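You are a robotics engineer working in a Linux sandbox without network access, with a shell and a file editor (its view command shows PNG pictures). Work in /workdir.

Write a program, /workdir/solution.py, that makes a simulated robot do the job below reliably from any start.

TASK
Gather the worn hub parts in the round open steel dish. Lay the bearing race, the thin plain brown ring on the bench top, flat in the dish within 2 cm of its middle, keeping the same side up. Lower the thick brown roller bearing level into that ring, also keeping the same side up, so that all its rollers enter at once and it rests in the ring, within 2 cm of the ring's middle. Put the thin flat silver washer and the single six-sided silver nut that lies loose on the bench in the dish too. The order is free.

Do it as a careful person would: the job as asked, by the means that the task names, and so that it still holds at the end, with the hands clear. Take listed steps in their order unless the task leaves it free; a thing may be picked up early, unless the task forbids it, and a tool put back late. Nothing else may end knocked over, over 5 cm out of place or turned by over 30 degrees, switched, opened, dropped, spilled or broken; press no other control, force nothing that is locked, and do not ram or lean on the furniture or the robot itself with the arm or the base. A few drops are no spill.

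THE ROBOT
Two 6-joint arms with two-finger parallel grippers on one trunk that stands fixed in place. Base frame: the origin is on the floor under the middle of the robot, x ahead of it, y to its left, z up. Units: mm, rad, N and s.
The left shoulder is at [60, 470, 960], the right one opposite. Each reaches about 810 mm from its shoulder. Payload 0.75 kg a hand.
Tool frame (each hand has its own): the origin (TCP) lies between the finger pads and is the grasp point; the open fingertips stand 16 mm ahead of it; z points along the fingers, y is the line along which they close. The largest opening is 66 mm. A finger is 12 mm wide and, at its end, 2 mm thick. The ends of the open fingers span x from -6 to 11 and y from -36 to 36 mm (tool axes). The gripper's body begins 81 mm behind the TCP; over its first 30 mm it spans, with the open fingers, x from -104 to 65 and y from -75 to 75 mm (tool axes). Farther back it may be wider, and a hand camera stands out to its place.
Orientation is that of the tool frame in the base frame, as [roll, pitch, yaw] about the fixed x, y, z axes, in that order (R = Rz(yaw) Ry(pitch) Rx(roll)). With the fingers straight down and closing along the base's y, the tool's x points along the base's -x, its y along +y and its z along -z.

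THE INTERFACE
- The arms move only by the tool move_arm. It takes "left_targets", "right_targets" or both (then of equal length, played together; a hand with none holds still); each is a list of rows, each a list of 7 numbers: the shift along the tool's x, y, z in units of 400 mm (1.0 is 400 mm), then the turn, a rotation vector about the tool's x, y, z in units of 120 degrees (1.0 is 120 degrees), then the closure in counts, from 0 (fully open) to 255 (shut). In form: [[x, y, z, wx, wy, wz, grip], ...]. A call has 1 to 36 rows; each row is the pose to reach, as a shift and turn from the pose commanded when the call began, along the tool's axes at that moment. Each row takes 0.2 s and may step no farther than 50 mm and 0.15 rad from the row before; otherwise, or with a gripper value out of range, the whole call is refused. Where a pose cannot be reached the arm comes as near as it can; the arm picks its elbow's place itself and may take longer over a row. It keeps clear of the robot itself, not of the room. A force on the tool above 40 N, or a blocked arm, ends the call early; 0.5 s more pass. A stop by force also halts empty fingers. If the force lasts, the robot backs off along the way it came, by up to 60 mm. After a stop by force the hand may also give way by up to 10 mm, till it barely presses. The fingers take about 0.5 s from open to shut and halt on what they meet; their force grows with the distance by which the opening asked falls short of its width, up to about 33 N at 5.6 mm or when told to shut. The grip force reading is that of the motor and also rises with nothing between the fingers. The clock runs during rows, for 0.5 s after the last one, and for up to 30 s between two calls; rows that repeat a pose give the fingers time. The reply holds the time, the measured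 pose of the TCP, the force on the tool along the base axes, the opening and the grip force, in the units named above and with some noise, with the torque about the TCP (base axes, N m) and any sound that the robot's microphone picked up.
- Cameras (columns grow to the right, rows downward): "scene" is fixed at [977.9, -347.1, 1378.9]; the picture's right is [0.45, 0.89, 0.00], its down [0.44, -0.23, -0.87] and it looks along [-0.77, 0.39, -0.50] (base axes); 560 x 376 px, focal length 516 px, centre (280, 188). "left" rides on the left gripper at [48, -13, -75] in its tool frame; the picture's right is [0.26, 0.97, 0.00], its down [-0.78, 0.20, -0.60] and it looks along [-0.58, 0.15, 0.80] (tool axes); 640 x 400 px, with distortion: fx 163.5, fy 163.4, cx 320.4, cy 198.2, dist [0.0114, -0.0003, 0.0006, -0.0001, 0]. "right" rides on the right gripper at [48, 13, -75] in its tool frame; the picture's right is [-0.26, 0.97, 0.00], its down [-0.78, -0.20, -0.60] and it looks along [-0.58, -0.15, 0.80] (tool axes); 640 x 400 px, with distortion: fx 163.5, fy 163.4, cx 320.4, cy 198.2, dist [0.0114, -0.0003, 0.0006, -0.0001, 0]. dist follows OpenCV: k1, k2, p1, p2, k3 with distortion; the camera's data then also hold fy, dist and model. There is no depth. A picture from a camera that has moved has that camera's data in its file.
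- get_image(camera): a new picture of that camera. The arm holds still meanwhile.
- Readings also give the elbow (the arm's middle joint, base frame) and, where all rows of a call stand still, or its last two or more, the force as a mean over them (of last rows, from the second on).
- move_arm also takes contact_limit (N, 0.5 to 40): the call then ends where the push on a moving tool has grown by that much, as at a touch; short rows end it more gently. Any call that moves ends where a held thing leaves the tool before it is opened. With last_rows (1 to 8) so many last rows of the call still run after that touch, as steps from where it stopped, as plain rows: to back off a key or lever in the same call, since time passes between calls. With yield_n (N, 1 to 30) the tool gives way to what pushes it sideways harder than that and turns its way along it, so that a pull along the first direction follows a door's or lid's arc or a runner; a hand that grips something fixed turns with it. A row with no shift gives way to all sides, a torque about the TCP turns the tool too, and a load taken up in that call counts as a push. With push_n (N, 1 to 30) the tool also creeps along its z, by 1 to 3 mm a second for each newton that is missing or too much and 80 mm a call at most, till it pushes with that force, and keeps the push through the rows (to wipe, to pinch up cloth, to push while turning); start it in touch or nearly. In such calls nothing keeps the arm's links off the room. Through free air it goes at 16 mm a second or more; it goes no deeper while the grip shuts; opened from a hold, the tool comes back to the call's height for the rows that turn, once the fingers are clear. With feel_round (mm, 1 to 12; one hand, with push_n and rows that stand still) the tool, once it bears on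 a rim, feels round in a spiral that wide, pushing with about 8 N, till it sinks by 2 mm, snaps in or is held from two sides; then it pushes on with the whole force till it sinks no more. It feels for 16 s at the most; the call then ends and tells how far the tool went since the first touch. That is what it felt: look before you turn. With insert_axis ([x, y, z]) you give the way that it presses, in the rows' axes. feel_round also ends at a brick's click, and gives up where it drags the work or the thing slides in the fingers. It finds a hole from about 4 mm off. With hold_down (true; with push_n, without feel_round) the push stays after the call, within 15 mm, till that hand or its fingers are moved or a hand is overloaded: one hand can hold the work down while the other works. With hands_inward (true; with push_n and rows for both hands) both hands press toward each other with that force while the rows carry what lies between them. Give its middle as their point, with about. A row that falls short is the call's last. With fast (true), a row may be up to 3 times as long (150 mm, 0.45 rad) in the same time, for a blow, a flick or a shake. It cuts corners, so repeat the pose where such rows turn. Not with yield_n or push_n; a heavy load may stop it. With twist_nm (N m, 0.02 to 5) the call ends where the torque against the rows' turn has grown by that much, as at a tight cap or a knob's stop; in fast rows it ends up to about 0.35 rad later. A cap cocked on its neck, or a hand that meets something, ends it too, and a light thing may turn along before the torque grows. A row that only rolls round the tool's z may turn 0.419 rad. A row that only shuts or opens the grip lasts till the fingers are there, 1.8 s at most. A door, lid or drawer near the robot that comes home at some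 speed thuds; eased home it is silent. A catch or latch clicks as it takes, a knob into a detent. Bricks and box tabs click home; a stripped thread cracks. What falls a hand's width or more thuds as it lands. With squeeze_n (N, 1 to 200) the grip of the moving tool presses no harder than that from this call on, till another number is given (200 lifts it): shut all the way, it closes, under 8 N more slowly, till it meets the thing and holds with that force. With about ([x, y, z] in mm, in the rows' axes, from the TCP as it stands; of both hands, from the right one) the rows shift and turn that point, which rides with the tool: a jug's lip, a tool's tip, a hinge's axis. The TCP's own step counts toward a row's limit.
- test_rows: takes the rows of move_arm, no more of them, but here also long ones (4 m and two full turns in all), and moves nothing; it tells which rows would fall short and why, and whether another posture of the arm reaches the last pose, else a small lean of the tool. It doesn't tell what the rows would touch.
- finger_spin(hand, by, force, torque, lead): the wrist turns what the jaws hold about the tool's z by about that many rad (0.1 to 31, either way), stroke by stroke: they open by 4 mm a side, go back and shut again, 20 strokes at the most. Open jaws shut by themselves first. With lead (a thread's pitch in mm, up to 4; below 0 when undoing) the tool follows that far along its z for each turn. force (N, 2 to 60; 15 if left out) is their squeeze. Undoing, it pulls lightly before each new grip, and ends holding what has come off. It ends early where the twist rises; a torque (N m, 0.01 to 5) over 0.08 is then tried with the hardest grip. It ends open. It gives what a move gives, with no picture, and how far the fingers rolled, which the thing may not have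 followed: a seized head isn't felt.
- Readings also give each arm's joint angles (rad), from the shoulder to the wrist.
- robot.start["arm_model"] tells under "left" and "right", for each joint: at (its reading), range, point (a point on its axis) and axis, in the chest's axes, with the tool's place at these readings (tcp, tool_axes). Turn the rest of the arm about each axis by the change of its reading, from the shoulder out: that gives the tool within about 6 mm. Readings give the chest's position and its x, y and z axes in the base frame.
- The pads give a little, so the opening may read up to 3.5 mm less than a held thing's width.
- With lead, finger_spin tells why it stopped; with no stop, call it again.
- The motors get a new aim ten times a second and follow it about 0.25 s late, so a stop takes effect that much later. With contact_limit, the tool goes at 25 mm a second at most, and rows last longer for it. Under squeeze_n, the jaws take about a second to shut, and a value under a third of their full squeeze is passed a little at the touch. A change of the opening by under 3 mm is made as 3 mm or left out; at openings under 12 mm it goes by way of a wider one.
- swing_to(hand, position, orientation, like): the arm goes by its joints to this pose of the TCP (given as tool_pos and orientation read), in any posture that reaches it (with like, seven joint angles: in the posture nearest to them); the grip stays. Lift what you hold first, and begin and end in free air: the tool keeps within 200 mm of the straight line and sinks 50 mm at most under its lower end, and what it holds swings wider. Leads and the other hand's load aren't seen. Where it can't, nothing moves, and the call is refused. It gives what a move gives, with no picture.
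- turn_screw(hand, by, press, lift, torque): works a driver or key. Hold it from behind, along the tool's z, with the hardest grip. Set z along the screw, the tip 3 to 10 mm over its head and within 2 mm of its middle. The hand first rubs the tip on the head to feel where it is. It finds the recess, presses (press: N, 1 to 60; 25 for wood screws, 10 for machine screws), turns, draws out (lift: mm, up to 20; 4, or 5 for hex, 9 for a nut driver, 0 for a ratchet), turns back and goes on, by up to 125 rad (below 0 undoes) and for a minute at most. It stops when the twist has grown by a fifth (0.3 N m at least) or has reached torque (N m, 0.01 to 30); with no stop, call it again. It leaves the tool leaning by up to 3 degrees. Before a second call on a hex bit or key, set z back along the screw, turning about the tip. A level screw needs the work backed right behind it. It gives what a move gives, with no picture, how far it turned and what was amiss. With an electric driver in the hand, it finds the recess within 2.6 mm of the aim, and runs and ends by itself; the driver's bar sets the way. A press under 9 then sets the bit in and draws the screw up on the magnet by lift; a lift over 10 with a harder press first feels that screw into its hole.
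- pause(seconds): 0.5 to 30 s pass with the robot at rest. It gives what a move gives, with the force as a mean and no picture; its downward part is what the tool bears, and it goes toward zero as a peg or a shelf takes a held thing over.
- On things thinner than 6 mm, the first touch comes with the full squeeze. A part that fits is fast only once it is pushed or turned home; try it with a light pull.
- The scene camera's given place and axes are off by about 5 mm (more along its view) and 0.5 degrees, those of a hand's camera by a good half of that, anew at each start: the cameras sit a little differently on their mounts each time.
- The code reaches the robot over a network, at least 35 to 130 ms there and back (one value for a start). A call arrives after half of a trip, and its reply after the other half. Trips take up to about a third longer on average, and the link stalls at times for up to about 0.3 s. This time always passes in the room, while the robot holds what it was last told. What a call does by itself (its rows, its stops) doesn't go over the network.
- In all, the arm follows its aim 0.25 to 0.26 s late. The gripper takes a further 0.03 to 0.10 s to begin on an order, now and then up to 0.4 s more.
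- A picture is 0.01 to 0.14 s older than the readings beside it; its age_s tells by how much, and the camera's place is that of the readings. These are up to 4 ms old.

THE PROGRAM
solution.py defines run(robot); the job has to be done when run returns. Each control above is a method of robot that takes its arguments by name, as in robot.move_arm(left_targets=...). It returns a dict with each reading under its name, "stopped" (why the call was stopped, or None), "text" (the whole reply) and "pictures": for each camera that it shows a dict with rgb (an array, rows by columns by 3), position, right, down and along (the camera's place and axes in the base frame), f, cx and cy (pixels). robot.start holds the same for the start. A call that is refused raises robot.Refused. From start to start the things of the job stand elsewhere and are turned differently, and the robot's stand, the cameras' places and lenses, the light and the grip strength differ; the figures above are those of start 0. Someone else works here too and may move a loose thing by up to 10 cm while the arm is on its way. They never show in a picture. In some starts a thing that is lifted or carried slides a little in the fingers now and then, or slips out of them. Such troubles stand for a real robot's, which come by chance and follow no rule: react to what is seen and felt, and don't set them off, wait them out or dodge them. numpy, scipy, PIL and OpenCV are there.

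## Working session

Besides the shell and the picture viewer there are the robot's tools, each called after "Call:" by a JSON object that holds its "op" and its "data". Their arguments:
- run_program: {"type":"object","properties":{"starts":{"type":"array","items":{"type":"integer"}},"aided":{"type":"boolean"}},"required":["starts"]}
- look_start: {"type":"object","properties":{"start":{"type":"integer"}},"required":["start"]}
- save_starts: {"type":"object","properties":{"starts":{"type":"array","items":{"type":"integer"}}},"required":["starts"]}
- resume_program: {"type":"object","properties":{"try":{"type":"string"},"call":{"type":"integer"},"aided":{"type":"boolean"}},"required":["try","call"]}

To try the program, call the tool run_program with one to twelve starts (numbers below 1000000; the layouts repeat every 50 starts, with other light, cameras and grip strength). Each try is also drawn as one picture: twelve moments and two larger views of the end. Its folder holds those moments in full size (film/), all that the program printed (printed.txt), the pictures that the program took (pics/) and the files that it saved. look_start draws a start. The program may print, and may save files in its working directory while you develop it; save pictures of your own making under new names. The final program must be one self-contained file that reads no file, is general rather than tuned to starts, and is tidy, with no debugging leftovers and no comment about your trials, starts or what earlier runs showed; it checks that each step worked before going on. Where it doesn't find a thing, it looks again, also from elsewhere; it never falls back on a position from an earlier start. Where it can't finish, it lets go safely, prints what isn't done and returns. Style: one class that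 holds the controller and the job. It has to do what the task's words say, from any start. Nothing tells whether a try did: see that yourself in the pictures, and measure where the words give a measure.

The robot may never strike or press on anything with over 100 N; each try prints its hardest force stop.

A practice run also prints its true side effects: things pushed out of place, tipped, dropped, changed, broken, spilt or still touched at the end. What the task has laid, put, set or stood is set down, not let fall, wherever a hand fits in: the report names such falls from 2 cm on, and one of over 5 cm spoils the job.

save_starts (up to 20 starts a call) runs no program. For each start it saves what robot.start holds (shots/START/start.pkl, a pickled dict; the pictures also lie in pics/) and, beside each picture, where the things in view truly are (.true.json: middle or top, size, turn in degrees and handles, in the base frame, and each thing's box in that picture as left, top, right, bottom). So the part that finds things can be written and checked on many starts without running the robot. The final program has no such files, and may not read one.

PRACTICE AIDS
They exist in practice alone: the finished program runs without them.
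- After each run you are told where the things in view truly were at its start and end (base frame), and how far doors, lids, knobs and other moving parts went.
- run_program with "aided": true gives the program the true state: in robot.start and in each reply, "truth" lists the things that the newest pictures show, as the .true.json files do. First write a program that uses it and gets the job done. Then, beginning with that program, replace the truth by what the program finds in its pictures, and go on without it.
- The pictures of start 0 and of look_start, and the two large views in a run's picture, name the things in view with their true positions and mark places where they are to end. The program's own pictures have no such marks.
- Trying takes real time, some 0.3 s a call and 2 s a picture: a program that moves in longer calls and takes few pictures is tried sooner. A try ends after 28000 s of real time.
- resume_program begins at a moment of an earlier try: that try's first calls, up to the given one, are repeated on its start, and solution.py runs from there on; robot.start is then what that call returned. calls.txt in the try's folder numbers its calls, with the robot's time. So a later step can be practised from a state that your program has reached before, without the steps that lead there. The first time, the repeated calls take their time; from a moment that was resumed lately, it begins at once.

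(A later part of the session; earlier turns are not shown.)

Call:
{"op": "run_program", "data": {"starts": [526,580,501,504,510,519,535,541]}}

```text
start 526: the program ran to its end; ended at 234 s after 128 calls; force stops 0; side effects: none; picture: runs/063_start526/film.png
truly, at the start (base frame, mm): worn bearing race middle [385.0, 7.0, 907.0], turned -117.0 degrees; dish top [444.0, -131.0, 914.0], turned -4.0 degrees; used outer wheel bearing middle [426.0, -260.0, 908.0], turned -18.0 degrees; flat washer middle [308.0, -90.0, 901.0], turned 72.0 degrees; parts dish middle [444.0, -131.0, 921.0], turned -4.0 degrees; large hex nut middle [320.0, -200.0, 905.0], turned -90.0 degrees; red shop rag middle [380.0, 529.0, 903.0], its own corners [[261.0, 644.0, 901.0], [266.0, 417.0, 901.0], [499.0, 418.0, 901.0], [500.0, 644.0, 901.0]], 97% lying open; grease brush middle [349.0, 363.0, 904.0], turned -89.0 degrees; hub dust cap middle [560.0, 530.0, 920.0], turned -90.0 degrees; hand ratchet drive square middle [500.0, 310.0, 921.0], turned to -0.0 degrees (shut 0.0, open 360.0); hand ratchet reverse lever middle [496.0, 281.0, 919.0], turned to -30.0 degrees (shut -30.0, open 30.0); hub dust cap middle [580.0, 620.0, 920.0], turned -90.0 degrees; cordless ratchet drive square middle [630.0, 350.0, 931.0], turned to 0.0 degrees (shut 0.0, open 360.0); cordless ratchet reverse lever middle [626.0, 319.0, 929.0], turned to -30.0 degrees (shut -30.0, open 30.0); hand ratchet middle [500.0, 218.0, 910.0], turned -90.0 degrees; short socket middle [591.0, -496.0, 918.0], turned -103.0 degrees
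truly, at the end (base frame, mm): worn bearing race middle [452.0, -122.0, 921.0], turned -133.0 degrees; dish top [444.0, -131.0, 914.0], turned -4.0 degrees; used outer wheel bearing middle [452.0, -123.0, 926.0], turned -6.0 degrees; flat washer middle [422.0, -169.0, 915.0], turned 45.0 degrees; parts dish middle [444.0, -131.0, 921.0], turned -4.0 degrees; large hex nut middle [402.0, -129.0, 919.0], turned -114.0 degrees; grease brush middle [349.0, 363.0, 904.0], turned -89.0 degrees; red shop rag middle [380.0, 529.0, 903.0], its own corners [[261.0, 644.0, 901.0], [266.0, 417.0, 901.0], [499.0, 418.0, 901.0], [500.0, 644.0, 901.0]], 97% lying open; hand ratchet drive square middle [500.0, 310.0, 921.0], turned to -0.0 degrees (shut 0.0, open 360.0); hand ratchet reverse lever middle [496.0, 281.0, 919.0], turned to -30.0 degrees (shut -30.0, open 30.0); hand ratchet middle [500.0, 218.0, 910.0], turned -90.0 degrees; hub dust cap middle [560.0, 530.0, 920.0], turned -90.0 degrees; short socket middle [591.0, -496.0, 918.0], turned -103.0 degrees; short socket middle [583.0, -524.0, 918.0], turned -105.0 degrees; socket tray middle [604.0, -518.0, 919.0], turned -105.0 degrees; cordless ratchet drive square middle [630.0, 350.0, 931.0], turned to 0.0 degrees (shut 0.0, open 360.0)
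truly, parts that move: hand ratchet drive square turns from 0 (shut) to 360 (open) degrees: -0 at the start, -0 to -0 on the way, -0 at the end; hand ratchet reverse lever turns from -30 (shut) to 30 (open) degrees: -30 at the start, -30 to -30 on the way, -30 at the end; cordless ratchet drive square turns from 0 (shut) to 360 (open) degrees: 0 at the start, 0 to 0 on the way, 0 at the end; cordless ratchet reverse lever turns from -30 (shut) to 30 (open) degrees: -30 at the start, -30 to -30 on the way, -30 at the end; cordless ratchet trigger slides from 0 (shut) to 4 (open) mm: -0 at the start, -0 to -0 on the way, -0 at the end
All parts are in the dish.

start 580: the program ran to its end; ended at 183 s after 106 calls; force stops 0; side effects: none; picture: runs/063_start580/film.png
truly, at the start (base frame, mm): worn bearing race middle [450.0, 60.0, 907.0], turned -90.0 degrees; dish top [478.0, -64.0, 914.0], turned 1.0 degrees; used outer wheel bearing middle [379.0, -262.0, 908.0], turned 73.0 degrees; flat washer middle [339.0, -25.0, 901.0], turned 172.0 degrees; parts dish middle [478.0, -64.0, 921.0], turned 1.0 degrees; large hex nut middle [370.0, -150.0, 905.0], turned -90.0 degrees; hand ratchet middle [550.0, 268.0, 910.0], turned -90.0 degrees; grease brush middle [398.0, 413.0, 904.0], turned -89.0 degrees
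truly, at the end (base frame, mm): worn bearing race middle [483.0, -64.0, 921.0], turned -100.0 degrees; dish top [478.0, -64.0, 914.0], turned 1.0 degrees; used outer wheel bearing middle [483.0, -64.0, 926.0], turned 83.0 degrees; flat washer middle [444.0, -98.0, 915.0], turned 149.0 degrees; parts dish middle [478.0, -64.0, 921.0], turned 1.0 degrees; large hex nut middle [514.0, -28.0, 919.0], turned -77.0 degrees; red shop rag middle [430.0, 579.0, 903.0], its own corners [[311.0, 694.0, 901.0], [316.0, 467.0, 901.0], [549.0, 468.0, 901.0], [550.0, 694.0, 901.0]], 97% lying open; hand ratchet drive square middle [550.0, 360.0, 921.0], turned to -0.0 degrees (shut 0.0, open 360.0); hand ratchet reverse lever middle [546.0, 331.0, 919.0], turned to -30.0 degrees (shut -30.0, open 30.0); hand ratchet middle [550.0, 268.0, 910.0], turned -90.0 degrees; short socket middle [625.0, -500.0, 918.0], turned -109.0 degrees; short socket middle [633.0, -474.0, 918.0], turned -105.0 degrees; short socket middle [618.0, -524.0, 918.0], turned -35.0 degrees; short socket middle [610.0, -545.0, 917.0], turned -139.0 degrees; short socket middle [641.0, -446.0, 918.0], turned -103.0 degrees; short socket middle [604.0, -566.0, 917.0], turned -107.0 degrees
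truly, parts that move: cordless ratchet trigger slides from 0 (shut) to 4 (open) mm: -0 at the start, -0 to -0 on the way, -0 at the end; hand ratchet reverse lever turns from -30 (shut) to 30 (open) degrees: -30 at the start, -30 to -30 on the way, -30 at the end; hand ratchet drive square turns from 0 (shut) to 360 (open) degrees: -0 at the start, -0 to -0 on the way, -0 at the end; cordless ratchet reverse lever turns from -30 (shut) to 30 (open) degrees: -30 at the start, -30 to -30 on the way, -30 at the end; cordless ratchet drive square turns from 0 (shut) to 360 (open) degrees: 0 at the start, 0 to 0 on the way, 0 at the end
All parts are in the dish.

start 501: the program ran to its end; ended at 175 s after 100 calls; force stops 0; side effects: none; picture: runs/063_start501/film.png
truly, at the start (base frame, mm): worn bearing race middle [498.0, 2.0, 907.0], turned 44.0 degrees; dish top [519.0, -144.0, 914.0], turned -175.0 degrees; used outer wheel bearing middle [471.0, -275.0, 908.0], turned -37.0 degrees; flat washer middle [384.0, -27.0, 901.0], turned -93.0 degrees; parts dish middle [519.0, -144.0, 921.0], turned -175.0 degrees; large hex nut middle [370.0, -200.0, 905.0], turned -90.0 degrees; red shop rag middle [430.0, 529.0, 903.0], its own corners [[311.0, 644.0, 901.0], [316.0, 417.0, 901.0], [549.0, 418.0, 901.0], [550.0, 644.0, 901.0]], 97% lying open; grease brush middle [398.0, 363.0, 904.0], turned -89.0 degrees; hub dust cap middle [610.0, 530.0, 920.0], turned -90.0 degrees; hub dust cap middle [630.0, 620.0, 920.0], turned -90.0 degrees; hand ratchet drive square middle [550.0, 310.0, 921.0], turned to -0.0 degrees (shut 0.0, open 360.0)
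truly, at the end (base frame, mm): worn bearing race middle [533.0, -140.0, 921.0], turned 34.0 degrees; dish top [519.0, -144.0, 914.0], turned -175.0 degrees; used outer wheel bearing middle [533.0, -140.0, 926.0], turned -27.0 degrees; flat washer middle [477.0, -153.0, 915.0], turned -117.0 degrees; parts dish middle [519.0, -144.0, 921.0], turned -175.0 degrees; large hex nut middle [508.0, -186.0, 919.0], turned -46.0 degrees; grease brush middle [398.0, 363.0, 904.0], turned -89.0 degrees; red shop rag middle [430.0, 529.0, 903.0], its own corners [[311.0, 644.0, 901.0], [316.0, 417.0, 901.0], [549.0, 418.0, 901.0], [550.0, 644.0, 901.0]], 97% lying open; hand ratchet drive square middle [550.0, 310.0, 921.0], turned to -0.0 degrees (shut 0.0, open 360.0); hand ratchet reverse lever middle [546.0, 281.0, 919.0], turned to -30.0 degrees (shut -30.0, open 30.0); hand ratchet middle [550.0, 218.0, 910.0], turned -90.0 degrees; hub dust cap middle [610.0, 530.0, 920.0], turned -90.0 degrees; short socket middle [641.0, -496.0, 918.0], turned -103.0 degrees; short socket middle [633.0, -524.0, 918.0], turned -105.0 degrees; short socket middle [610.0, -595.0, 917.0], turned -139.0 degrees; cordless ratchet drive square middle [680.0, 350.0, 931.0], turned to 0.0 degrees (shut 0.0, open 360.0)
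truly, parts that move: hand ratchet drive square turns from 0 (shut) to 360 (open) degrees: -0 at the start, -0 to -0 on the way, -0 at the end; hand ratchet reverse lever turns from -30 (shut) to 30 (open) degrees: -30 at the start, -30 to -30 on the way, -30 at the end; cordless ratchet trigger slides from 0 (shut) to 4 (open) mm: -0 at the start, -0 to -0 on the way, -0 at the end; cordless ratchet drive square turns from 0 (shut) to 360 (open) degrees: 0 at the start, 0 to 0 on the way, 0 at the end; cordless ratchet reverse lever turns from -30 (shut) to 30 (open) degrees: -30 at the start, -30 to -30 on the way, -30 at the end
All parts are in the dish.

start 504: the program ran to its end; ended at 186 s after 108 calls; force stops 0; side effects: none; picture: runs/063_start504/film.png
truly, at the start (base frame, mm): worn bearing race middle [500.0, 160.0, 907.0], turned -90.0 degrees; dish top [583.0, 12.0, 914.0], turned 116.0 degrees; used outer wheel bearing middle [532.0, -249.0, 908.0], turned -83.0 degrees; flat washer middle [386.0, 111.0, 901.0], turned -29.0 degrees; parts dish middle [583.0, 12.0, 921.0], turned 116.0 degrees; large hex nut middle [420.0, -50.0, 905.0], turned -90.0 degrees; red shop rag middle [480.0, 679.0, 903.0], its own corners [[361.0, 794.0, 901.0], [366.0, 567.0, 901.0], [599.0, 568.0, 901.0], [600.0, 794.0, 901.0]], 97% lying open; grease brush middle [448.0, 513.0, 904.0], turned -89.0 degrees; hand ratchet drive square middle [600.0, 460.0, 921.0], turned to -0.0 degrees (shut 0.0, open 360.0)
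truly, at the end (base frame, mm): worn bearing race middle [584.0, 2.0, 921.0], turned -38.0 degrees; dish top [583.0, 12.0, 914.0], turned 116.0 degrees; used outer wheel bearing middle [584.0, 2.0, 926.0], turned -26.0 degrees; flat washer middle [553.0, 42.0, 915.0], turned -28.0 degrees; parts dish middle [583.0, 12.0, 921.0], turned 116.0 degrees; large hex nut middle [620.0, 34.0, 919.0], turned -17.0 degrees; grease brush middle [448.0, 513.0, 904.0], turned -89.0 degrees; hand ratchet drive square middle [600.0, 460.0, 921.0], turned to -0.0 degrees (shut 0.0, open 360.0); hand ratchet middle [600.0, 368.0, 910.0], turned -90.0 degrees; red shop rag middle [480.0, 679.0, 903.0], its own corners [[361.0, 794.0, 901.0], [366.0, 567.0, 901.0], [599.0, 568.0, 901.0], [600.0, 794.0, 901.0]], 97% lying open; short socket middle [654.0, -466.0, 917.0], turned -107.0 degrees; short socket middle [649.0, -486.0, 917.0], turned -131.0 degrees; short socket middle [643.0, -506.0, 917.0], turned -111.0 degrees; short socket middle [660.0, -445.0, 917.0], turned -139.0 degrees; short socket middle [668.0, -424.0, 918.0], turned -35.0 degrees; short socket middle [675.0, -400.0, 918.0], turned -109.0 degrees
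truly, parts that move: hand ratchet drive square turns from 0 (shut) to 360 (open) degrees: -0 at the start, -0 to -0 on the way, -0 at the end; hand ratchet reverse lever turns from -30 (shut) to 30 (open) degrees: -30 at the start, -30 to -30 on the way, -30 at the end; cordless ratchet trigger slides from 0 (shut) to 4 (open) mm: -0 at the start, -0 to -0 on the way, -0 at the end; universal joint head turns from -28 (shut) to 28 (open) degrees: 13 at the start, 13 to 13 on the way, 13 at the end
All parts are in the dish.

start 510: the program ran to its end; ended at 190 s after 107 calls; force stops 0; side effects: none; picture: runs/063_start510/film.png
truly, at the start (base frame, mm): worn bearing race middle [450.0, 60.0, 907.0], turned -90.0 degrees; dish top [503.0, -70.0, 914.0], turned 90.0 degrees; used outer wheel bearing middle [457.0, -217.0, 908.0], turned 118.0 degrees; flat washer middle [332.0, -26.0, 901.0], turned -38.0 degrees; parts dish middle [503.0, -70.0, 921.0], turned 90.0 degrees; large hex nut middle [370.0, -150.0, 905.0], turned -90.0 degrees; hand ratchet middle [550.0, 268.0, 910.0], turned -90.0 degrees; grease brush middle [399.0, 413.0, 904.0], turned -89.0 degrees
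truly, at the end (base frame, mm): worn bearing race middle [509.0, -58.0, 921.0], turned -81.0 degrees; dish top [503.0, -70.0, 914.0], turned 90.0 degrees; used outer wheel bearing middle [509.0, -57.0, 926.0], turned 128.0 degrees; flat washer middle [482.0, -106.0, 915.0], turned -46.0 degrees; parts dish middle [503.0, -70.0, 921.0], turned 90.0 degrees; large hex nut middle [554.0, -68.0, 919.0], turned -100.0 degrees; red shop rag middle [430.0, 579.0, 903.0], its own corners [[311.0, 694.0, 901.0], [316.0, 467.0, 901.0], [549.0, 468.0, 901.0], [550.0, 694.0, 901.0]], 97% lying open; hand ratchet drive square middle [550.0, 360.0, 921.0], turned to -0.0 degrees (shut 0.0, open 360.0); hand ratchet reverse lever middle [546.0, 331.0, 919.0], turned to -30.0 degrees (shut -30.0, open 30.0); hand ratchet middle [550.0, 268.0, 910.0], turned -90.0 degrees; short socket middle [624.0, -500.0, 918.0], turned -109.0 degrees; short socket middle [633.0, -474.0, 918.0], turned -105.0 degrees; short socket middle [618.0, -524.0, 918.0], turned -35.0 degrees; short socket middle [641.0, -446.0, 918.0], turned -103.0 degrees; short socket middle [593.0, -606.0, 917.0], turned -111.0 degrees; hub dust cap middle [610.0, 580.0, 920.0], turned -90.0 degrees
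truly, parts that move: universal joint head turns from -28 (shut) to 28 (open) degrees: 13 at the start, 13 to 13 on the way, 13 at the end; hand ratchet reverse lever turns from -30 (shut) to 30 (open) degrees: -30 at the start, -30 to -30 on the way, -30 at the end; hand ratchet drive square turns from 0 (shut) to 360 (open) degrees: -0 at the start, -0 to -0 on the way, -0 at the end; cordless ratchet trigger slides from 0 (shut) to 4 (open) mm: -0 at the start, -0 to -0 on the way, -0 at the end; cordless ratchet drive square turns from 0 (shut) to 360 (open) degrees: 0 at the start, 0 to 0 on the way, 0 at the end; cordless ratchet reverse lever turns from -30 (shut) to 30 (open) degrees: -30 at the start, -30 to -30 on the way, -30 at the end
All parts are in the dish.

start 519: the program ran to its end; ended at 353 s after 183 calls; force stops 0; side effects: none; picture: runs/063_start519/film.png
truly, at the start (base frame, mm): worn bearing race middle [521.0, 55.0, 907.0], turned -95.0 degrees; dish top [481.0, -83.0, 914.0], turned 176.0 degrees; used outer wheel bearing middle [469.0, -324.0, 908.0], turned 18.0 degrees; flat washer middle [354.0, 27.0, 901.0], turned -87.0 degrees; parts dish middle [481.0, -83.0, 921.0], turned 176.0 degrees; large hex nut middle [370.0, -150.0, 905.0], turned -90.0 degrees; grease brush middle [398.0, 413.0, 904.0], turned -89.0 degrees; red shop rag middle [430.0, 579.0, 903.0], its own corners [[311.0, 694.0, 901.0], [316.0, 467.0, 901.0], [549.0, 468.0, 901.0], [550.0, 694.0, 901.0]], 97% lying open; hub dust cap middle [610.0, 580.0, 920.0], turned -90.0 degrees; hand ratchet middle [550.0, 268.0, 910.0], turned -90.0 degrees; cordless ratchet drive square middle [680.0, 400.0, 931.0], turned to 0.0 degrees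 (shut 0.0, open 360.0); hub dust cap middle [630.0, 670.0, 920.0], turned -90.0 degrees; cordless ratchet middle [680.0, 289.0, 921.0], turned 100.0 degrees; cordless ratchet trigger middle [680.0, 240.0, 946.0], slid to -0.0 (shut 0.0, open 4.0)
truly, at the end (base frame, mm): worn bearing race middle [478.0, -87.0, 921.0], turned -66.0 degrees; dish top [482.0, -82.0, 914.0], turned 176.0 degrees; used outer wheel bearing middle [478.0, -87.0, 926.0], turned 42.0 degrees; flat washer middle [516.0, -51.0, 915.0], turned 162.0 degrees; parts dish middle [482.0, -82.0, 921.0], turned 176.0 degrees; large hex nut middle [527.0, -93.0, 919.0], turned 180.0 degrees; grease brush middle [398.0, 413.0, 904.0], turned -89.0 degrees; red shop rag middle [430.0, 579.0, 903.0], its own corners [[311.0, 694.0, 901.0], [316.0, 467.0, 901.0], [549.0, 468.0, 901.0], [550.0, 694.0, 901.0]], 97% lying open; hand ratchet middle [550.0, 268.0, 910.0], turned -90.0 degrees; short socket middle [625.0, -500.0, 918.0], turned -109.0 degrees; short socket middle [633.0, -474.0, 918.0], turned -105.0 degrees; short socket middle [618.0, -524.0, 918.0], turned -35.0 degrees; short socket middle [641.0, -446.0, 918.0], turned -103.0 degrees; hub dust cap middle [610.0, 580.0, 920.0], turned -90.0 degrees; socket tray middle [654.0, -468.0, 919.0], turned -105.0 degrees; deep socket middle [669.0, -492.0, 935.0], turned -85.0 degrees
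truly, parts that move: cordless ratchet drive square turns from 0 (shut) to 360 (open) degrees: 0 at the start, 0 to 0 on the way, 0 at the end; cordless ratchet trigger slides from 0 (shut) to 4 (open) mm: -0 at the start, -0 to -0 on the way, -0 at the end; hand ratchet reverse lever turns from -30 (shut) to 30 (open) degrees: -30 at the start, -30 to -30 on the way, -30 at the end; hand ratchet drive square turns from 0 (shut) to 360 (open) degrees: -0 at the start, -0 to -0 on the way, -0 at the end; cordless ratchet reverse lever turns from -30 (shut) to 30 (open) degrees: -30 at the start, -30 to -30 on the way, -30 at the end
All parts are in the dish.

start 535: the program ran to its end; ended at 178 s after 102 calls; force stops 0; side effects: none; picture: runs/063_start535/film.png
truly, at the start (base frame, mm): worn bearing race middle [376.0, -4.0, 907.0], turned -122.0 degrees; dish top [474.0, -225.0, 914.0], turned 0.0 degrees; used outer wheel bearing middle [347.0, -373.0, 908.0], turned -92.0 degrees; flat washer middle [304.0, -28.0, 901.0], turned -99.0 degrees; parts dish middle [474.0, -225.0, 921.0], turned 0.0 degrees; large hex nut middle [320.0, -200.0, 905.0], turned -90.0 degrees; red shop rag middle [380.0, 529.0, 903.0], its own corners [[261.0, 644.0, 901.0], [266.0, 417.0, 901.0], [499.0, 418.0, 901.0], [500.0, 644.0, 901.0]], 97% lying open; grease brush middle [348.0, 363.0, 904.0], turned -89.0 degrees; hand ratchet drive square middle [500.0, 310.0, 921.0], turned to -0.0 degrees (shut 0.0, open 360.0); hub dust cap middle [560.0, 530.0, 920.0], turned -90.0 degrees; hand ratchet reverse lever middle [496.0, 281.0, 919.0], turned to -30.0 degrees (shut -30.0, open 30.0); hub dust cap middle [580.0, 620.0, 920.0], turned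 -90.0 degrees; hand ratchet middle [500.0, 218.0, 910.0], turned -90.0 degrees; cordless ratchet drive square middle [630.0, 350.0, 931.0], turned to 0.0 degrees (shut 0.0, open 360.0); short socket middle [591.0, -496.0, 918.0], turned -103.0 degrees; short socket middle [583.0, -524.0, 918.0], turned -105.0 degrees
truly, at the end (base frame, mm): worn bearing race middle [487.0, -228.0, 921.0], turned -134.0 degrees; dish top [474.0, -225.0, 914.0], turned -1.0 degrees; used outer wheel bearing middle [487.0, -228.0, 926.0], turned -82.0 degrees; flat washer middle [435.0, -246.0, 915.0], turned -135.0 degrees; parts dish middle [474.0, -225.0, 921.0], turned -1.0 degrees; large hex nut middle [487.0, -178.0, 919.0], turned -46.0 degrees; grease brush middle [348.0, 363.0, 904.0], turned -89.0 degrees; red shop rag middle [380.0, 529.0, 903.0], its own corners [[261.0, 644.0, 901.0], [266.0, 417.0, 901.0], [499.0, 418.0, 901.0], [500.0, 644.0, 901.0]], 97% lying open; hand ratchet drive square middle [500.0, 310.0, 921.0], turned to -0.0 degrees (shut 0.0, open 360.0); hand ratchet reverse lever middle [496.0, 281.0, 919.0], turned to -30.0 degrees (shut -30.0, open 30.0); hand ratchet middle [500.0, 218.0, 910.0], turned -90.0 degrees; hub dust cap middle [560.0, 530.0, 920.0], turned -90.0 degrees; short socket middle [591.0, -496.0, 918.0], turned -103.0 degrees; short socket middle [583.0, -524.0, 918.0], turned -105.0 degrees; cordless ratchet drive square middle [630.0, 350.0, 931.0], turned to 0.0 degrees (shut 0.0, open 360.0); socket tray middle [604.0, -518.0, 919.0], turned -105.0 degrees
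truly, parts that move: hand ratchet drive square turns from 0 (shut) to 360 (open) degrees: -0 at the start, -0 to -0 on the way, -0 at the end; hand ratchet reverse lever turns from -30 (shut) to 30 (open) degrees: -30 at the start, -30 to -30 on the way, -30 at the end; cordless ratchet drive square turns from 0 (shut) to 360 (open) degrees: 0 at the start, 0 to 0 on the way, 0 at the end; universal joint head turns from -28 (shut) to 28 (open) degrees: 13 at the start, 13 to 13 on the way, 13 at the end; cordless ratchet trigger slides from 0 (shut) to 4 (open) mm: -0 at the start, -0 to -0 on the way, -0 at the end; cordless ratchet reverse lever turns from -30 (shut) to 30 (open) degrees: -30 at the start, -30 to -30 on the way, -30 at the end
All parts are in the dish.

start 541: the program ran to its end; ended at 191 s after 104 calls; force stops 0; side effects: none; picture: runs/063_start541/film.png
truly, at the start (base frame, mm): worn bearing race middle [527.0, 104.0, 907.0], turned -173.0 degrees; used outer wheel bearing middle [371.0, -198.0, 908.0], turned -65.0 degrees; flat washer middle [370.0, -34.0, 901.0], turned 19.0 degrees; parts dish middle [528.0, -67.0, 921.0], turned -165.0 degrees; large hex nut middle [370.0, -100.0, 905.0], turned -90.0 degrees; red shop rag middle [430.0, 629.0, 903.0], its own corners [[311.0, 744.0, 901.0], [316.0, 517.0, 901.0], [549.0, 518.0, 901.0], [550.0, 744.0, 901.0]], 97% lying open; grease brush middle [399.0, 463.0, 904.0], turned -89.0 degrees; hub dust cap middle [610.0, 630.0, 920.0], turned -90.0 degrees; hand ratchet drive square middle [550.0, 410.0, 921.0], turned to -0.0 degrees (shut 0.0, open 360.0); hub dust cap middle [630.0, 720.0, 920.0], turned -90.0 degrees
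truly, at the end (base frame, mm): worn bearing race middle [521.0, -76.0, 921.0], turned -161.0 degrees; dish top [528.0, -67.0, 914.0], turned -164.0 degrees; used outer wheel bearing middle [521.0, -76.0, 926.0], turned -66.0 degrees; flat washer middle [552.0, -26.0, 915.0], turned 14.0 degrees; parts dish middle [528.0, -67.0, 921.0], turned -164.0 degrees; large hex nut middle [574.0, -65.0, 919.0], turned -83.0 degrees; grease brush middle [399.0, 463.0, 904.0], turned -89.0 degrees; hand ratchet drive square middle [550.0, 410.0, 921.0], turned to -0.0 degrees (shut 0.0, open 360.0); hand ratchet middle [550.0, 318.0, 910.0], turned -90.0 degrees; red shop rag middle [430.0, 629.0, 903.0], its own corners [[311.0, 744.0, 901.0], [316.0, 517.0, 901.0], [549.0, 518.0, 901.0], [550.0, 744.0, 901.0]], 97% lying open; short socket middle [610.0, -495.0, 917.0], turned -139.0 degrees; short socket middle [618.0, -474.0, 918.0], turned -35.0 degrees; short socket middle [604.0, -516.0, 917.0], turned -107.0 degrees; short socket middle [624.0, -450.0, 918.0], turned -109.0 degrees; short socket middle [599.0, -536.0, 917.0], turned -131.0 degrees; short socket middle [633.0, -424.0, 918.0], turned -105.0 degrees
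truly, parts that move: hand ratchet drive square turns from 0 (shut) to 360 (open) degrees: -0 at the start, -0 to -0 on the way, -0 at the end; cordless ratchet trigger slides from 0 (shut) to 4 (open) mm: -0 at the start, -0 to -0 on the way, -0 at the end; hand ratchet reverse lever turns from -30 (shut) to 30 (open) degrees: -30 at the start, -30 to -30 on the way, -30 at the end; cordless ratchet reverse lever turns from -30 (shut) to 30 (open) degrees: -30 at the start, -30 to -30 on the way, -30 at the end; cordless ratchet drive square turns from 0 (shut) to 360 (open) degrees: 0 at the start, 0 to 0 on the way, 0 at the end; universal joint head turns from -28 (shut) to 28 (open) degrees: 13 at the start, 13 to 13 on the way, 13 at the end
All parts are in the dish.
```

```bash
cd /workdir && cmp solution.py tools/final_v12.py && echo same && wc -l solution.py && ls runs | tail -3
```

```text
same
1358 solution.py
063_start535
063_start541
063_start580
```

Call:
{"op": "run_program", "data": {"starts": [42,43,44,45,46,47,48,49]}}

```text
start 42: the program ran to its end; ended at 245 s after 131 calls; force stops 0; side effects: none; picture: runs/064_start42/film.png
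truly, at the start (base frame, mm): worn bearing race middle [390.0, 148.0, 907.0], turned 151.0 degrees; dish top [580.0, 23.0, 914.0], turned -5.0 degrees; used outer wheel bearing middle [447.0, -207.0, 908.0], turned 29.0 degrees; flat washer middle [443.0, 8.0, 901.0], turned 125.0 degrees; parts dish middle [580.0, 23.0, 921.0], turned -5.0 degrees; large hex nut middle [420.0, -50.0, 905.0], turned -90.0 degrees
truly, at the end (base frame, mm): worn bearing race middle [578.0, 15.0, 921.0], turned -149.0 degrees; dish top [579.0, 25.0, 914.0], turned -6.0 degrees; used outer wheel bearing middle [578.0, 15.0, 926.0], turned 79.0 degrees; flat washer middle [547.0, 57.0, 915.0], turned 123.0 degrees; parts dish middle [579.0, 25.0, 921.0], turned -6.0 degrees; large hex nut middle [616.0, 47.0, 919.0], turned -15.0 degrees; hand ratchet middle [600.0, 368.0, 910.0], turned -90.0 degrees; short socket middle [654.0, -466.0, 917.0], turned -107.0 degrees; short socket middle [649.0, -486.0, 917.0], turned -131.0 degrees; short socket middle [643.0, -506.0, 917.0], turned -111.0 degrees; short socket middle [660.0, -445.0, 917.0], turned -139.0 degrees; short socket middle [668.0, -424.0, 918.0], turned -35.0 degrees; short socket middle [674.0, -400.0, 918.0], turned -109.0 degrees; short socket middle [683.0, -374.0, 918.0], turned -105.0 degrees; short socket middle [691.0, -346.0, 918.0], turned -103.0 degrees; deep socket middle [719.0, -392.0, 935.0], turned -85.0 degrees
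truly, parts that move: cordless ratchet trigger slides from 0 (shut) to 4 (open) mm: -0 at the start, -0 to -0 on the way, -0 at the end; hand ratchet reverse lever turns from -30 (shut) to 30 (open) degrees: -30 at the start, -30 to -30 on the way, -30 at the end; hand ratchet drive square turns from 0 (shut) to 360 (open) degrees: -0 at the start, -0 to -0 on the way, -0 at the end
All parts are in the dish.

start 43: the program ran to its end; ended at 192 s after 103 calls; force stops 0; side effects: none; picture: runs/064_start43/film.png
truly, at the start (base frame, mm): worn bearing race middle [321.0, 38.0, 907.0], turned -166.0 degrees; used outer wheel bearing middle [376.0, -238.0, 908.0], turned -132.0 degrees; flat washer middle [280.0, -64.0, 901.0], turned -142.0 degrees; parts dish middle [487.0, -79.0, 921.0], turned 153.0 degrees; large hex nut middle [320.0, -150.0, 905.0], turned -90.0 degrees; grease brush middle [348.0, 413.0, 904.0], turned -89.0 degrees; red shop rag middle [380.0, 579.0, 903.0], its own corners [[261.0, 694.0, 901.0], [266.0, 467.0, 901.0], [499.0, 468.0, 901.0], [500.0, 694.0, 901.0]], 97% lying open; hand ratchet drive square middle [500.0, 360.0, 921.0], turned to -0.0 degrees (shut 0.0, open 360.0); hand ratchet reverse lever middle [496.0, 331.0, 919.0], turned to -30.0 degrees (shut -30.0, open 30.0); hub dust cap middle [560.0, 580.0, 920.0], turned -90.0 degrees; cordless ratchet drive square middle [630.0, 400.0, 931.0], turned to 0.0 degrees (shut 0.0, open 360.0); hand ratchet middle [500.0, 268.0, 910.0], turned -90.0 degrees; hub dust cap middle [580.0, 670.0, 920.0], turned -90.0 degrees; cordless ratchet middle [630.0, 289.0, 921.0], turned 100.0 degrees; cordless ratchet trigger middle [630.0, 240.0, 946.0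], slid to -0.0 (shut 0.0, open 4.0); short socket middle [591.0, -446.0, 918.0], turned -103.0 degrees
truly, at the end (base frame, mm): dish top [487.0, -79.0, 914.0], turned 153.0 degrees; used outer wheel bearing middle [495.0, -70.0, 926.0], turned -127.0 degrees; parts dish middle [487.0, -79.0, 921.0], turned 153.0 degrees; grease brush middle [348.0, 413.0, 904.0], turned -89.0 degrees; hand ratchet drive square middle [500.0, 360.0, 921.0], turned to -0.0 degrees (shut 0.0, open 360.0); hand ratchet reverse lever middle [496.0, 331.0, 919.0], turned to -30.0 degrees (shut -30.0, open 30.0); red shop rag middle [380.0, 579.0, 903.0], its own corners [[261.0, 694.0, 901.0], [266.0, 467.0, 901.0], [499.0, 468.0, 901.0], [500.0, 694.0, 901.0]], 97% lying open; hand ratchet middle [500.0, 268.0, 910.0], turned -90.0 degrees; short socket middle [583.0, -474.0, 918.0], turned -105.0 degrees; short socket middle [575.0, -500.0, 918.0], turned -109.0 degrees; short socket middle [591.0, -446.0, 918.0], turned -103.0 degrees; hub dust cap middle [560.0, 580.0, 920.0], turned -90.0 degrees; socket tray middle [604.0, -468.0, 919.0], turned -105.0 degrees; cordless ratchet reverse lever middle [626.0, 369.0, 929.0], turned to -30.0 degrees (shut -30.0, open 30.0); deep socket middle [619.0, -492.0, 935.0], turned -85.0 degrees; cordless ratchet drive square middle [630.0, 400.0, 931.0], turned to 0.0 degrees (shut 0.0, open 360.0)
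truly, parts that move: hand ratchet drive square turns from 0 (shut) to 360 (open) degrees: -0 at the start, -0 to -0 on the way, -0 at the end; hand ratchet reverse lever turns from -30 (shut) to 30 (open) degrees: -30 at the start, -30 to -30 on the way, -30 at the end; cordless ratchet drive square turns from 0 (shut) to 360 (open) degrees: 0 at the start, 0 to 0 on the way, 0 at the end; cordless ratchet trigger slides from 0 (shut) to 4 (open) mm: -0 at the start, -0 to -0 on the way, -0 at the end; cordless ratchet reverse lever turns from -30 (shut) to 30 (open) degrees: -30 at the start, -30 to -30 on the way, -30 at the end
All parts are in the dish.

start 44: the program ran to its end; ended at 248 s after 135 calls; force stops 0; side effects: none; picture: runs/064_start44/film.png
truly, at the start (base frame, mm): worn bearing race middle [367.0, 45.0, 907.0], turned -135.0 degrees; dish top [522.0, 40.0, 914.0], turned -102.0 degrees; used outer wheel bearing middle [365.0, -255.0, 908.0], turned 33.0 degrees; flat washer middle [312.0, -68.0, 901.0], turned -61.0 degrees; parts dish middle [522.0, 40.0, 921.0], turned -102.0 degrees; large hex nut middle [370.0, -150.0, 905.0], turned -90.0 degrees; hand ratchet middle [550.0, 268.0, 910.0], turned -90.0 degrees; grease brush middle [398.0, 413.0, 904.0], turned -89.0 degrees
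truly, at the end (base frame, mm): worn bearing race middle [524.0, 41.0, 921.0], turned -122.0 degrees; dish top [522.0, 39.0, 914.0], turned -101.0 degrees; used outer wheel bearing middle [524.0, 41.0, 926.0], turned 87.0 degrees; flat washer middle [558.0, 7.0, 915.0], turned -27.0 degrees; parts dish middle [522.0, 39.0, 921.0], turned -101.0 degrees; large hex nut middle [525.0, -7.0, 919.0], turned -92.0 degrees; grease brush middle [398.0, 413.0, 904.0], turned -89.0 degrees; hand ratchet middle [550.0, 268.0, 910.0], turned -90.0 degrees; short socket middle [625.0, -500.0, 918.0], turned -109.0 degrees; short socket middle [633.0, -474.0, 918.0], turned -105.0 degrees; short socket middle [618.0, -524.0, 918.0], turned -35.0 degrees; short socket middle [641.0, -446.0, 918.0], turned -103.0 degrees; socket tray middle [654.0, -468.0, 919.0], turned -105.0 degrees; deep socket middle [669.0, -492.0, 935.0], turned -85.0 degrees; deep socket middle [678.0, -465.0, 935.0], turned -113.0 degrees; deep socket middle [686.0, -438.0, 935.0], turned -83.0 degrees
truly, parts that move: hand ratchet reverse lever turns from -30 (shut) to 30 (open) degrees: -30 at the start, -30 to -30 on the way, -30 at the end; cordless ratchet trigger slides from 0 (shut) to 4 (open) mm: -0 at the start, -0 to -0 on the way, -0 at the end; hand ratchet drive square turns from 0 (shut) to 360 (open) degrees: -0 at the start, -0 to -0 on the way, -0 at the end; cordless ratchet reverse lever turns from -30 (shut) to 30 (open) degrees: -30 at the start, -30 to -30 on the way, -30 at the end; cordless ratchet drive square turns from 0 (shut) to 360 (open) degrees: 0 at the start, 0 to 0 on the way, 0 at the end
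All parts are in the dish.

start 45: the program ran to its end; ended at 221 s after 119 calls; force stops 0; side effects: none; picture: runs/064_start45/film.png
truly, at the start (base frame, mm): worn bearing race middle [339.0, 60.0, 907.0], turned 141.0 degrees; dish top [490.0, -127.0, 914.0], turned -108.0 degrees; used outer wheel bearing middle [321.0, -220.0, 908.0], turned -43.0 degrees; flat washer middle [259.0, -50.0, 901.0], turned -104.0 degrees; parts dish middle [490.0, -127.0, 921.0], turned -108.0 degrees; large hex nut middle [320.0, -150.0, 905.0], turned -90.0 degrees; grease brush middle [348.0, 413.0, 904.0], turned -89.0 degrees; red shop rag middle [380.0, 579.0, 903.0], its own corners [[261.0, 694.0, 901.0], [266.0, 467.0, 901.0], [499.0, 468.0, 901.0], [500.0, 694.0, 901.0]], 97% lying open; hand ratchet drive square middle [500.0, 360.0, 921.0], turned to -0.0 degrees (shut 0.0, open 360.0); hand ratchet reverse lever middle [496.0, 331.0, 919.0], turned to -30.0 degrees (shut -30.0, open 30.0); hub dust cap middle [560.0, 580.0, 920.0], turned -90.0 degrees; cordless ratchet drive square middle [630.0, 400.0, 931.0], turned to 0.0 degrees (shut 0.0, open 360.0); hand ratchet middle [500.0, 268.0, 910.0], turned -90.0 degrees; cordless ratchet reverse lever middle [626.0, 369.0, 929.0], turned to -30.0 degrees (shut -30.0, open 30.0); hub dust cap middle [580.0, 670.0, 920.0], turned -90.0 degrees; cordless ratchet middle [630.0, 289.0, 921.0], turned 100.0 degrees
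truly, at the end (base frame, mm): worn bearing race middle [502.0, -118.0, 921.0], turned 118.0 degrees; dish top [490.0, -127.0, 914.0], turned -108.0 degrees; used outer wheel bearing middle [502.0, -118.0, 926.0], turned -46.0 degrees; parts dish middle [490.0, -127.0, 921.0], turned -108.0 degrees; large hex nut middle [452.0, -137.0, 919.0], turned -120.0 degrees; grease brush middle [348.0, 413.0, 904.0], turned -89.0 degrees; hand ratchet drive square middle [500.0, 360.0, 921.0], turned to -0.0 degrees (shut 0.0, open 360.0); hand ratchet reverse lever middle [496.0, 331.0, 919.0], turned to -30.0 degrees (shut -30.0, open 30.0); red shop rag middle [380.0, 579.0, 903.0], its own corners [[261.0, 694.0, 901.0], [266.0, 467.0, 901.0], [499.0, 468.0, 901.0], [500.0, 694.0, 901.0]], 97% lying open; hand ratchet middle [500.0, 268.0, 910.0], turned -90.0 degrees; short socket middle [583.0, -474.0, 918.0], turned -105.0 degrees; short socket middle [575.0, -500.0, 918.0], turned -109.0 degrees; short socket middle [591.0, -446.0, 918.0], turned -103.0 degrees; hub dust cap middle [560.0, 580.0, 920.0], turned -90.0 degrees; socket tray middle [604.0, -468.0, 919.0], turned -105.0 degrees; cordless ratchet reverse lever middle [626.0, 369.0, 929.0], turned to -30.0 degrees (shut -30.0, open 30.0)
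truly, parts that move: hand ratchet drive square turns from 0 (shut) to 360 (open) degrees: -0 at the start, -0 to -0 on the way, -0 at the end; hand ratchet reverse lever turns from -30 (shut) to 30 (open) degrees: -30 at the start, -30 to -30 on the way, -30 at the end; cordless ratchet drive square turns from 0 (shut) to 360 (open) degrees: 0 at the start, 0 to 0 on the way, 0 at the end; cordless ratchet reverse lever turns from -30 (shut) to 30 (open) degrees: -30 at the start, -30 to -30 on the way, -30 at the end; cordless ratchet trigger slides from 0 (shut) to 4 (open) mm: -0 at the start, -0 to -0 on the way, -0 at the end
All parts are in the dish.

start 46: the program ran to its end; ended at 231 s after 124 calls; force stops 0; side effects: none; picture: runs/064_start46/film.png
truly, at the start (base frame, mm): worn bearing race middle [508.0, 153.0, 907.0], turned 72.0 degrees; dish top [573.0, 0.0, 914.0], turned 17.0 degrees; used outer wheel bearing middle [527.0, -202.0, 908.0], turned -10.0 degrees; flat washer middle [413.0, 55.0, 901.0], turned 23.0 degrees; parts dish middle [573.0, 0.0, 921.0], turned 17.0 degrees; large hex nut middle [420.0, -50.0, 905.0], turned -90.0 degrees
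truly, at the end (base frame, mm): worn bearing race middle [581.0, -6.0, 921.0], turned 84.0 degrees; dish top [571.0, 1.0, 914.0], turned 14.0 degrees; used outer wheel bearing middle [581.0, -6.0, 926.0], turned 41.0 degrees; flat washer middle [542.0, 32.0, 915.0], turned 30.0 degrees; parts dish middle [571.0, 1.0, 921.0], turned 14.0 degrees; large hex nut middle [611.0, 25.0, 919.0], turned -76.0 degrees; grease brush middle [448.0, 513.0, 904.0], turned -89.0 degrees; hand ratchet drive square middle [600.0, 460.0, 921.0], turned to -0.0 degrees (shut 0.0, open 360.0); hand ratchet middle [600.0, 368.0, 910.0], turned -90.0 degrees; red shop rag middle [480.0, 679.0, 903.0], its own corners [[361.0, 794.0, 901.0], [366.0, 567.0, 901.0], [599.0, 568.0, 901.0], [600.0, 794.0, 901.0]], 97% lying open; short socket middle [649.0, -486.0, 917.0], turned -131.0 degrees; short socket middle [654.0, -466.0, 917.0], turned -107.0 degrees; short socket middle [643.0, -506.0, 917.0], turned -111.0 degrees; short socket middle [660.0, -445.0, 917.0], turned -139.0 degrees; short socket middle [668.0, -424.0, 918.0], turned -35.0 degrees; short socket middle [675.0, -400.0, 918.0], turned -109.0 degrees
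truly, parts that move: hand ratchet reverse lever turns from -30 (shut) to 30 (open) degrees: -30 at the start, -30 to -30 on the way, -30 at the end; hand ratchet drive square turns from 0 (shut) to 360 (open) degrees: -0 at the start, -0 to -0 on the way, -0 at the end; cordless ratchet trigger slides from 0 (shut) to 4 (open) mm: -0 at the start, -0 to -0 on the way, -0 at the end; cordless ratchet drive square turns from 0 (shut) to 360 (open) degrees: 0 at the start, 0 to 0 on the way, 0 at the end; universal joint head turns from -28 (shut) to 28 (open) degrees: 13 at the start, 13 to 13 on the way, 13 at the end
All parts are in the dish.

start 47: the program ran to its end; ended at 252 s after 127 calls; force stops 0; side effects: none; picture: runs/064_start47/film.png
truly, at the start (base frame, mm): worn bearing race middle [466.0, 147.0, 907.0], turned -89.0 degrees; dish top [489.0, -58.0, 914.0], turned -42.0 degrees; used outer wheel bearing middle [299.0, -119.0, 908.0], turned -84.0 degrees; flat washer middle [264.0, 86.0, 901.0], turned -48.0 degrees; parts dish middle [489.0, -58.0, 921.0], turned -42.0 degrees; large hex nut middle [320.0, -50.0, 905.0], turned -90.0 degrees; hand ratchet middle [500.0, 368.0, 910.0], turned -90.0 degrees; battery pack middle [630.0, 249.0, 921.0], turned 97.0 degrees
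truly, at the end (base frame, mm): worn bearing race middle [493.0, -54.0, 921.0], turned -140.0 degrees; dish top [489.0, -58.0, 914.0], turned -42.0 degrees; used outer wheel bearing middle [494.0, -54.0, 926.0], turned -96.0 degrees; flat washer middle [456.0, -91.0, 915.0], turned -61.0 degrees; parts dish middle [489.0, -58.0, 921.0], turned -42.0 degrees; large hex nut middle [538.0, -57.0, 919.0], turned -179.0 degrees; hand ratchet middle [500.0, 368.0, 910.0], turned -90.0 degrees; short socket middle [554.0, -466.0, 917.0], turned -107.0 degrees; short socket middle [560.0, -445.0, 917.0], turned -139.0 degrees; short socket middle [549.0, -486.0, 917.0], turned -131.0 degrees; short socket middle [568.0, -424.0, 918.0], turned -35.0 degrees; short socket middle [543.0, -506.0, 917.0], turned -111.0 degrees; short socket middle [575.0, -400.0, 918.0], turned -109.0 degrees; short socket middle [583.0, -374.0, 918.0], turned -105.0 degrees; short socket middle [591.0, -346.0, 918.0], turned -103.0 degrees; deep socket middle [619.0, -392.0, 935.0], turned -85.0 degrees
truly, parts that move: cordless ratchet trigger slides from 0 (shut) to 4 (open) mm: -0 at the start, -0 to -0 on the way, -0 at the end; hand ratchet reverse lever turns from -30 (shut) to 30 (open) degrees: -30 at the start, -30 to -30 on the way, -30 at the end; hand ratchet drive square turns from 0 (shut) to 360 (open) degrees: -0 at the start, -0 to -0 on the way, -0 at the end; cordless ratchet reverse lever turns from -30 (shut) to 30 (open) degrees: -30 at the start, -30 to -30 on the way, -30 at the end; cordless ratchet drive square turns from 0 (shut) to 360 (open) degrees: 0 at the start, 0 to 0 on the way, 0 at the end; universal joint head turns from -28 (shut) to 28 (open) degrees: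 13 at the start, 13 to 13 on the way, 13 at the end
All parts are in the dish.

start 48: the program ran to its end; ended at 197 s after 104 calls; force stops 0; side effects: none; picture: runs/064_start48/film.png
truly, at the start (base frame, mm): worn bearing race middle [375.0, 155.0, 907.0], turned 79.0 degrees; dish top [483.0, 24.0, 914.0], turned -93.0 degrees; used outer wheel bearing middle [345.0, -155.0, 908.0], turned -119.0 degrees; flat washer middle [340.0, 67.0, 901.0], turned -35.0 degrees; parts dish middle [483.0, 24.0, 921.0], turned -93.0 degrees; large hex nut middle [320.0, -50.0, 905.0], turned -90.0 degrees; hand ratchet middle [500.0, 368.0, 910.0], turned -90.0 degrees; battery pack middle [630.0, 249.0, 921.0], turned 97.0 degrees
truly, at the end (base frame, mm): worn bearing race middle [491.0, 14.0, 921.0], turned 54.0 degrees; dish top [484.0, 24.0, 914.0], turned -92.0 degrees; used outer wheel bearing middle [491.0, 14.0, 926.0], turned -120.0 degrees; flat washer middle [452.0, 55.0, 915.0], turned -32.0 degrees; parts dish middle [484.0, 24.0, 921.0], turned -92.0 degrees; large hex nut middle [518.0, 61.0, 919.0], turned -70.0 degrees; grease brush middle [349.0, 513.0, 904.0], turned -89.0 degrees; hand ratchet middle [500.0, 368.0, 910.0], turned -90.0 degrees; short socket middle [554.0, -466.0, 917.0], turned -107.0 degrees; short socket middle [560.0, -445.0, 917.0], turned -139.0 degrees; short socket middle [549.0, -486.0, 917.0], turned -131.0 degrees; short socket middle [543.0, -506.0, 917.0], turned -111.0 degrees; short socket middle [568.0, -424.0, 918.0], turned -35.0 degrees; short socket middle [574.0, -400.0, 918.0], turned -109.0 degrees; short socket middle [583.0, -374.0, 918.0], turned -105.0 degrees;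 short socket middle [591.0, -346.0, 918.0], turned -103.0 degrees
truly, parts that move: universal joint head turns from -28 (shut) to 28 (open) degrees: 13 at the start, 13 to 13 on the way, 13 at the end; cordless ratchet trigger slides from 0 (shut) to 4 (open) mm: -0 at the start, -0 to -0 on the way, -0 at the end; hand ratchet reverse lever turns from -30 (shut) to 30 (open) degrees: -30 at the start, -30 to -30 on the way, -30 at the end; hand ratchet drive square turns from 0 (shut) to 360 (open) degrees: -0 at the start, -0 to -0 on the way, -0 at the end; cordless ratchet reverse lever turns from -30 (shut) to 30 (open) degrees: -30 at the start, -30 to -30 on the way, -30 at the end; cordless ratchet drive square turns from 0 (shut) to 360 (open) degrees: 0 at the start, 0 to 0 on the way, 0 at the end
All parts are in the dish.

start 49: the program ran to its end; ended at 249 s after 135 calls; force stops 0; side effects: none; picture: runs/064_start49/film.png
truly, at the start (base frame, mm): worn bearing race middle [514.0, 55.0, 907.0], turned -5.0 degrees; dish top [482.0, -90.0, 914.0], turned 172.0 degrees; used outer wheel bearing middle [439.0, -262.0, 908.0], turned 114.0 degrees; flat washer middle [335.0, 55.0, 901.0], turned -161.0 degrees; parts dish middle [482.0, -90.0, 921.0], turned 172.0 degrees; large hex nut middle [370.0, -150.0, 905.0], turned -90.0 degrees; red shop rag middle [430.0, 579.0, 903.0], its own corners [[311.0, 694.0, 901.0], [316.0, 467.0, 901.0], [549.0, 468.0, 901.0], [550.0, 694.0, 901.0]], 97% lying open; hub dust cap middle [610.0, 580.0, 920.0], turned -90.0 degrees; hub dust cap middle [630.0, 670.0, 920.0], turned -90.0 degrees; grease brush middle [399.0, 413.0, 904.0], turned -89.0 degrees; hand ratchet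 drive square middle [550.0, 360.0, 921.0], turned to -0.0 degrees (shut 0.0, open 360.0); short socket middle [641.0, -446.0, 918.0], turned -103.0 degrees; short socket middle [633.0, -474.0, 918.0], turned -105.0 degrees; short socket middle [624.0, -500.0, 918.0], turned -109.0 degrees; deep socket middle [708.0, -371.0, 935.0], turned 95.0 degrees; deep socket middle [702.0, -392.0, 935.0], turned 25.0 degrees
truly, at the end (base frame, mm): worn bearing race middle [495.0, -83.0, 921.0], turned -16.0 degrees; dish top [482.0, -90.0, 914.0], turned 171.0 degrees; used outer wheel bearing middle [495.0, -83.0, 927.0], turned 123.0 degrees; flat washer middle [461.0, -128.0, 915.0], turned -165.0 degrees; parts dish middle [482.0, -90.0, 921.0], turned 171.0 degrees; large hex nut middle [439.0, -90.0, 919.0], turned -120.0 degrees; grease brush middle [399.0, 413.0, 904.0], turned -89.0 degrees; red shop rag middle [430.0, 579.0, 903.0], its own corners [[311.0, 694.0, 901.0], [316.0, 467.0, 901.0], [549.0, 468.0, 901.0], [550.0, 694.0, 901.0]], 97% lying open; hand ratchet drive square middle [550.0, 360.0, 921.0], turned to -0.0 degrees (shut 0.0, open 360.0); hand ratchet reverse lever middle [546.0, 331.0, 919.0], turned to -30.0 degrees (shut -30.0, open 30.0); hand ratchet middle [550.0, 268.0, 910.0], turned -90.0 degrees; short socket middle [624.0, -500.0, 918.0], turned -109.0 degrees; short socket middle [633.0, -474.0, 918.0], turned -105.0 degrees; short socket middle [618.0, -524.0, 918.0], turned -35.0 degrees; short socket middle [641.0, -446.0, 918.0], turned -103.0 degrees; hub dust cap middle [610.0, 580.0, 920.0], turned -90.0 degrees
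truly, parts that move: hand ratchet drive square turns from 0 (shut) to 360 (open) degrees: -0 at the start, -0 to -0 on the way, -0 at the end; cordless ratchet drive square turns from 0 (shut) to 360 (open) degrees: 0 at the start, 0 to 0 on the way, 0 at the end; hand ratchet reverse lever turns from -30 (shut) to 30 (open) degrees: -30 at the start, -30 to -30 on the way, -30 at the end; cordless ratchet trigger slides from 0 (shut) to 4 (open) mm: -0 at the start, -0 to -0 on the way, -0 at the end; cordless ratchet reverse lever turns from -30 (shut) to 30 (open) degrees: -30 at the start, -30 to -30 on the way, -30 at the end
All parts are in the dish.
```

```bash
cd /workdir && for s in 43 45; do echo == $s; ls runs/064_start$s; ls runs/064_start$s/pics | grep png | tail -6; tail -8 runs/064_start$s/calls.txt | cut -c1-160; done; cat tools/pv.py
```

```text
== 43
calls.txt
film
film.png
pics
printed.txt
solution.py
097_right.png
105_right.png
108_right.png
119_right.png
122_right.png
125_right.png
96 178.5 s move_arm
97 178.7 s get_image
98 182.1 s move_arm
99 183.3 s move_arm
100 183.4 s get_image
101 186.8 s move_arm
102 186.9 s get_image
103 191.8 s move_arm
== 45
calls.txt
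film
film.png
pics
printed.txt
solution.py
121_right.png
129_right.png
131_right.png
137_right.png
140_right.png
143_right.png
112 207.7 s move_arm
113 207.8 s get_image
114 211.2 s move_arm
115 212.4 s move_arm
116 212.4 s get_image
117 215.8 s move_arm
118 215.8 s get_image
119 220.5 s move_arm
import sys,cv2,glob,numpy as np,json
run=sys.argv[1]
calls=[int(l.split()[0]) for l in open(run+'/calls.txt') if 'get_image' in l]
pics=sorted(f for f in glob.glob(run+'/pics/*.png') if '/000_' not in f)
ims=[]
for n in sys.argv[2:]:
    f=pics[calls.index(int(n))]; im=cv2.resize(cv2.imread(f),(640,400)); cv2.putText(im,n+' '+f.split('/')[-1],(5,15),0,0.5,(0,255,255)); ims.append(im)
if len(ims)%2: ims.append(ims[0]*0)
cv2.imwrite('/tmp/o.png',np.vstack([np.hstack(ims[i:i+2]) for i in range(0,len(ims),2)]))
print(len(calls),len(pics))
```

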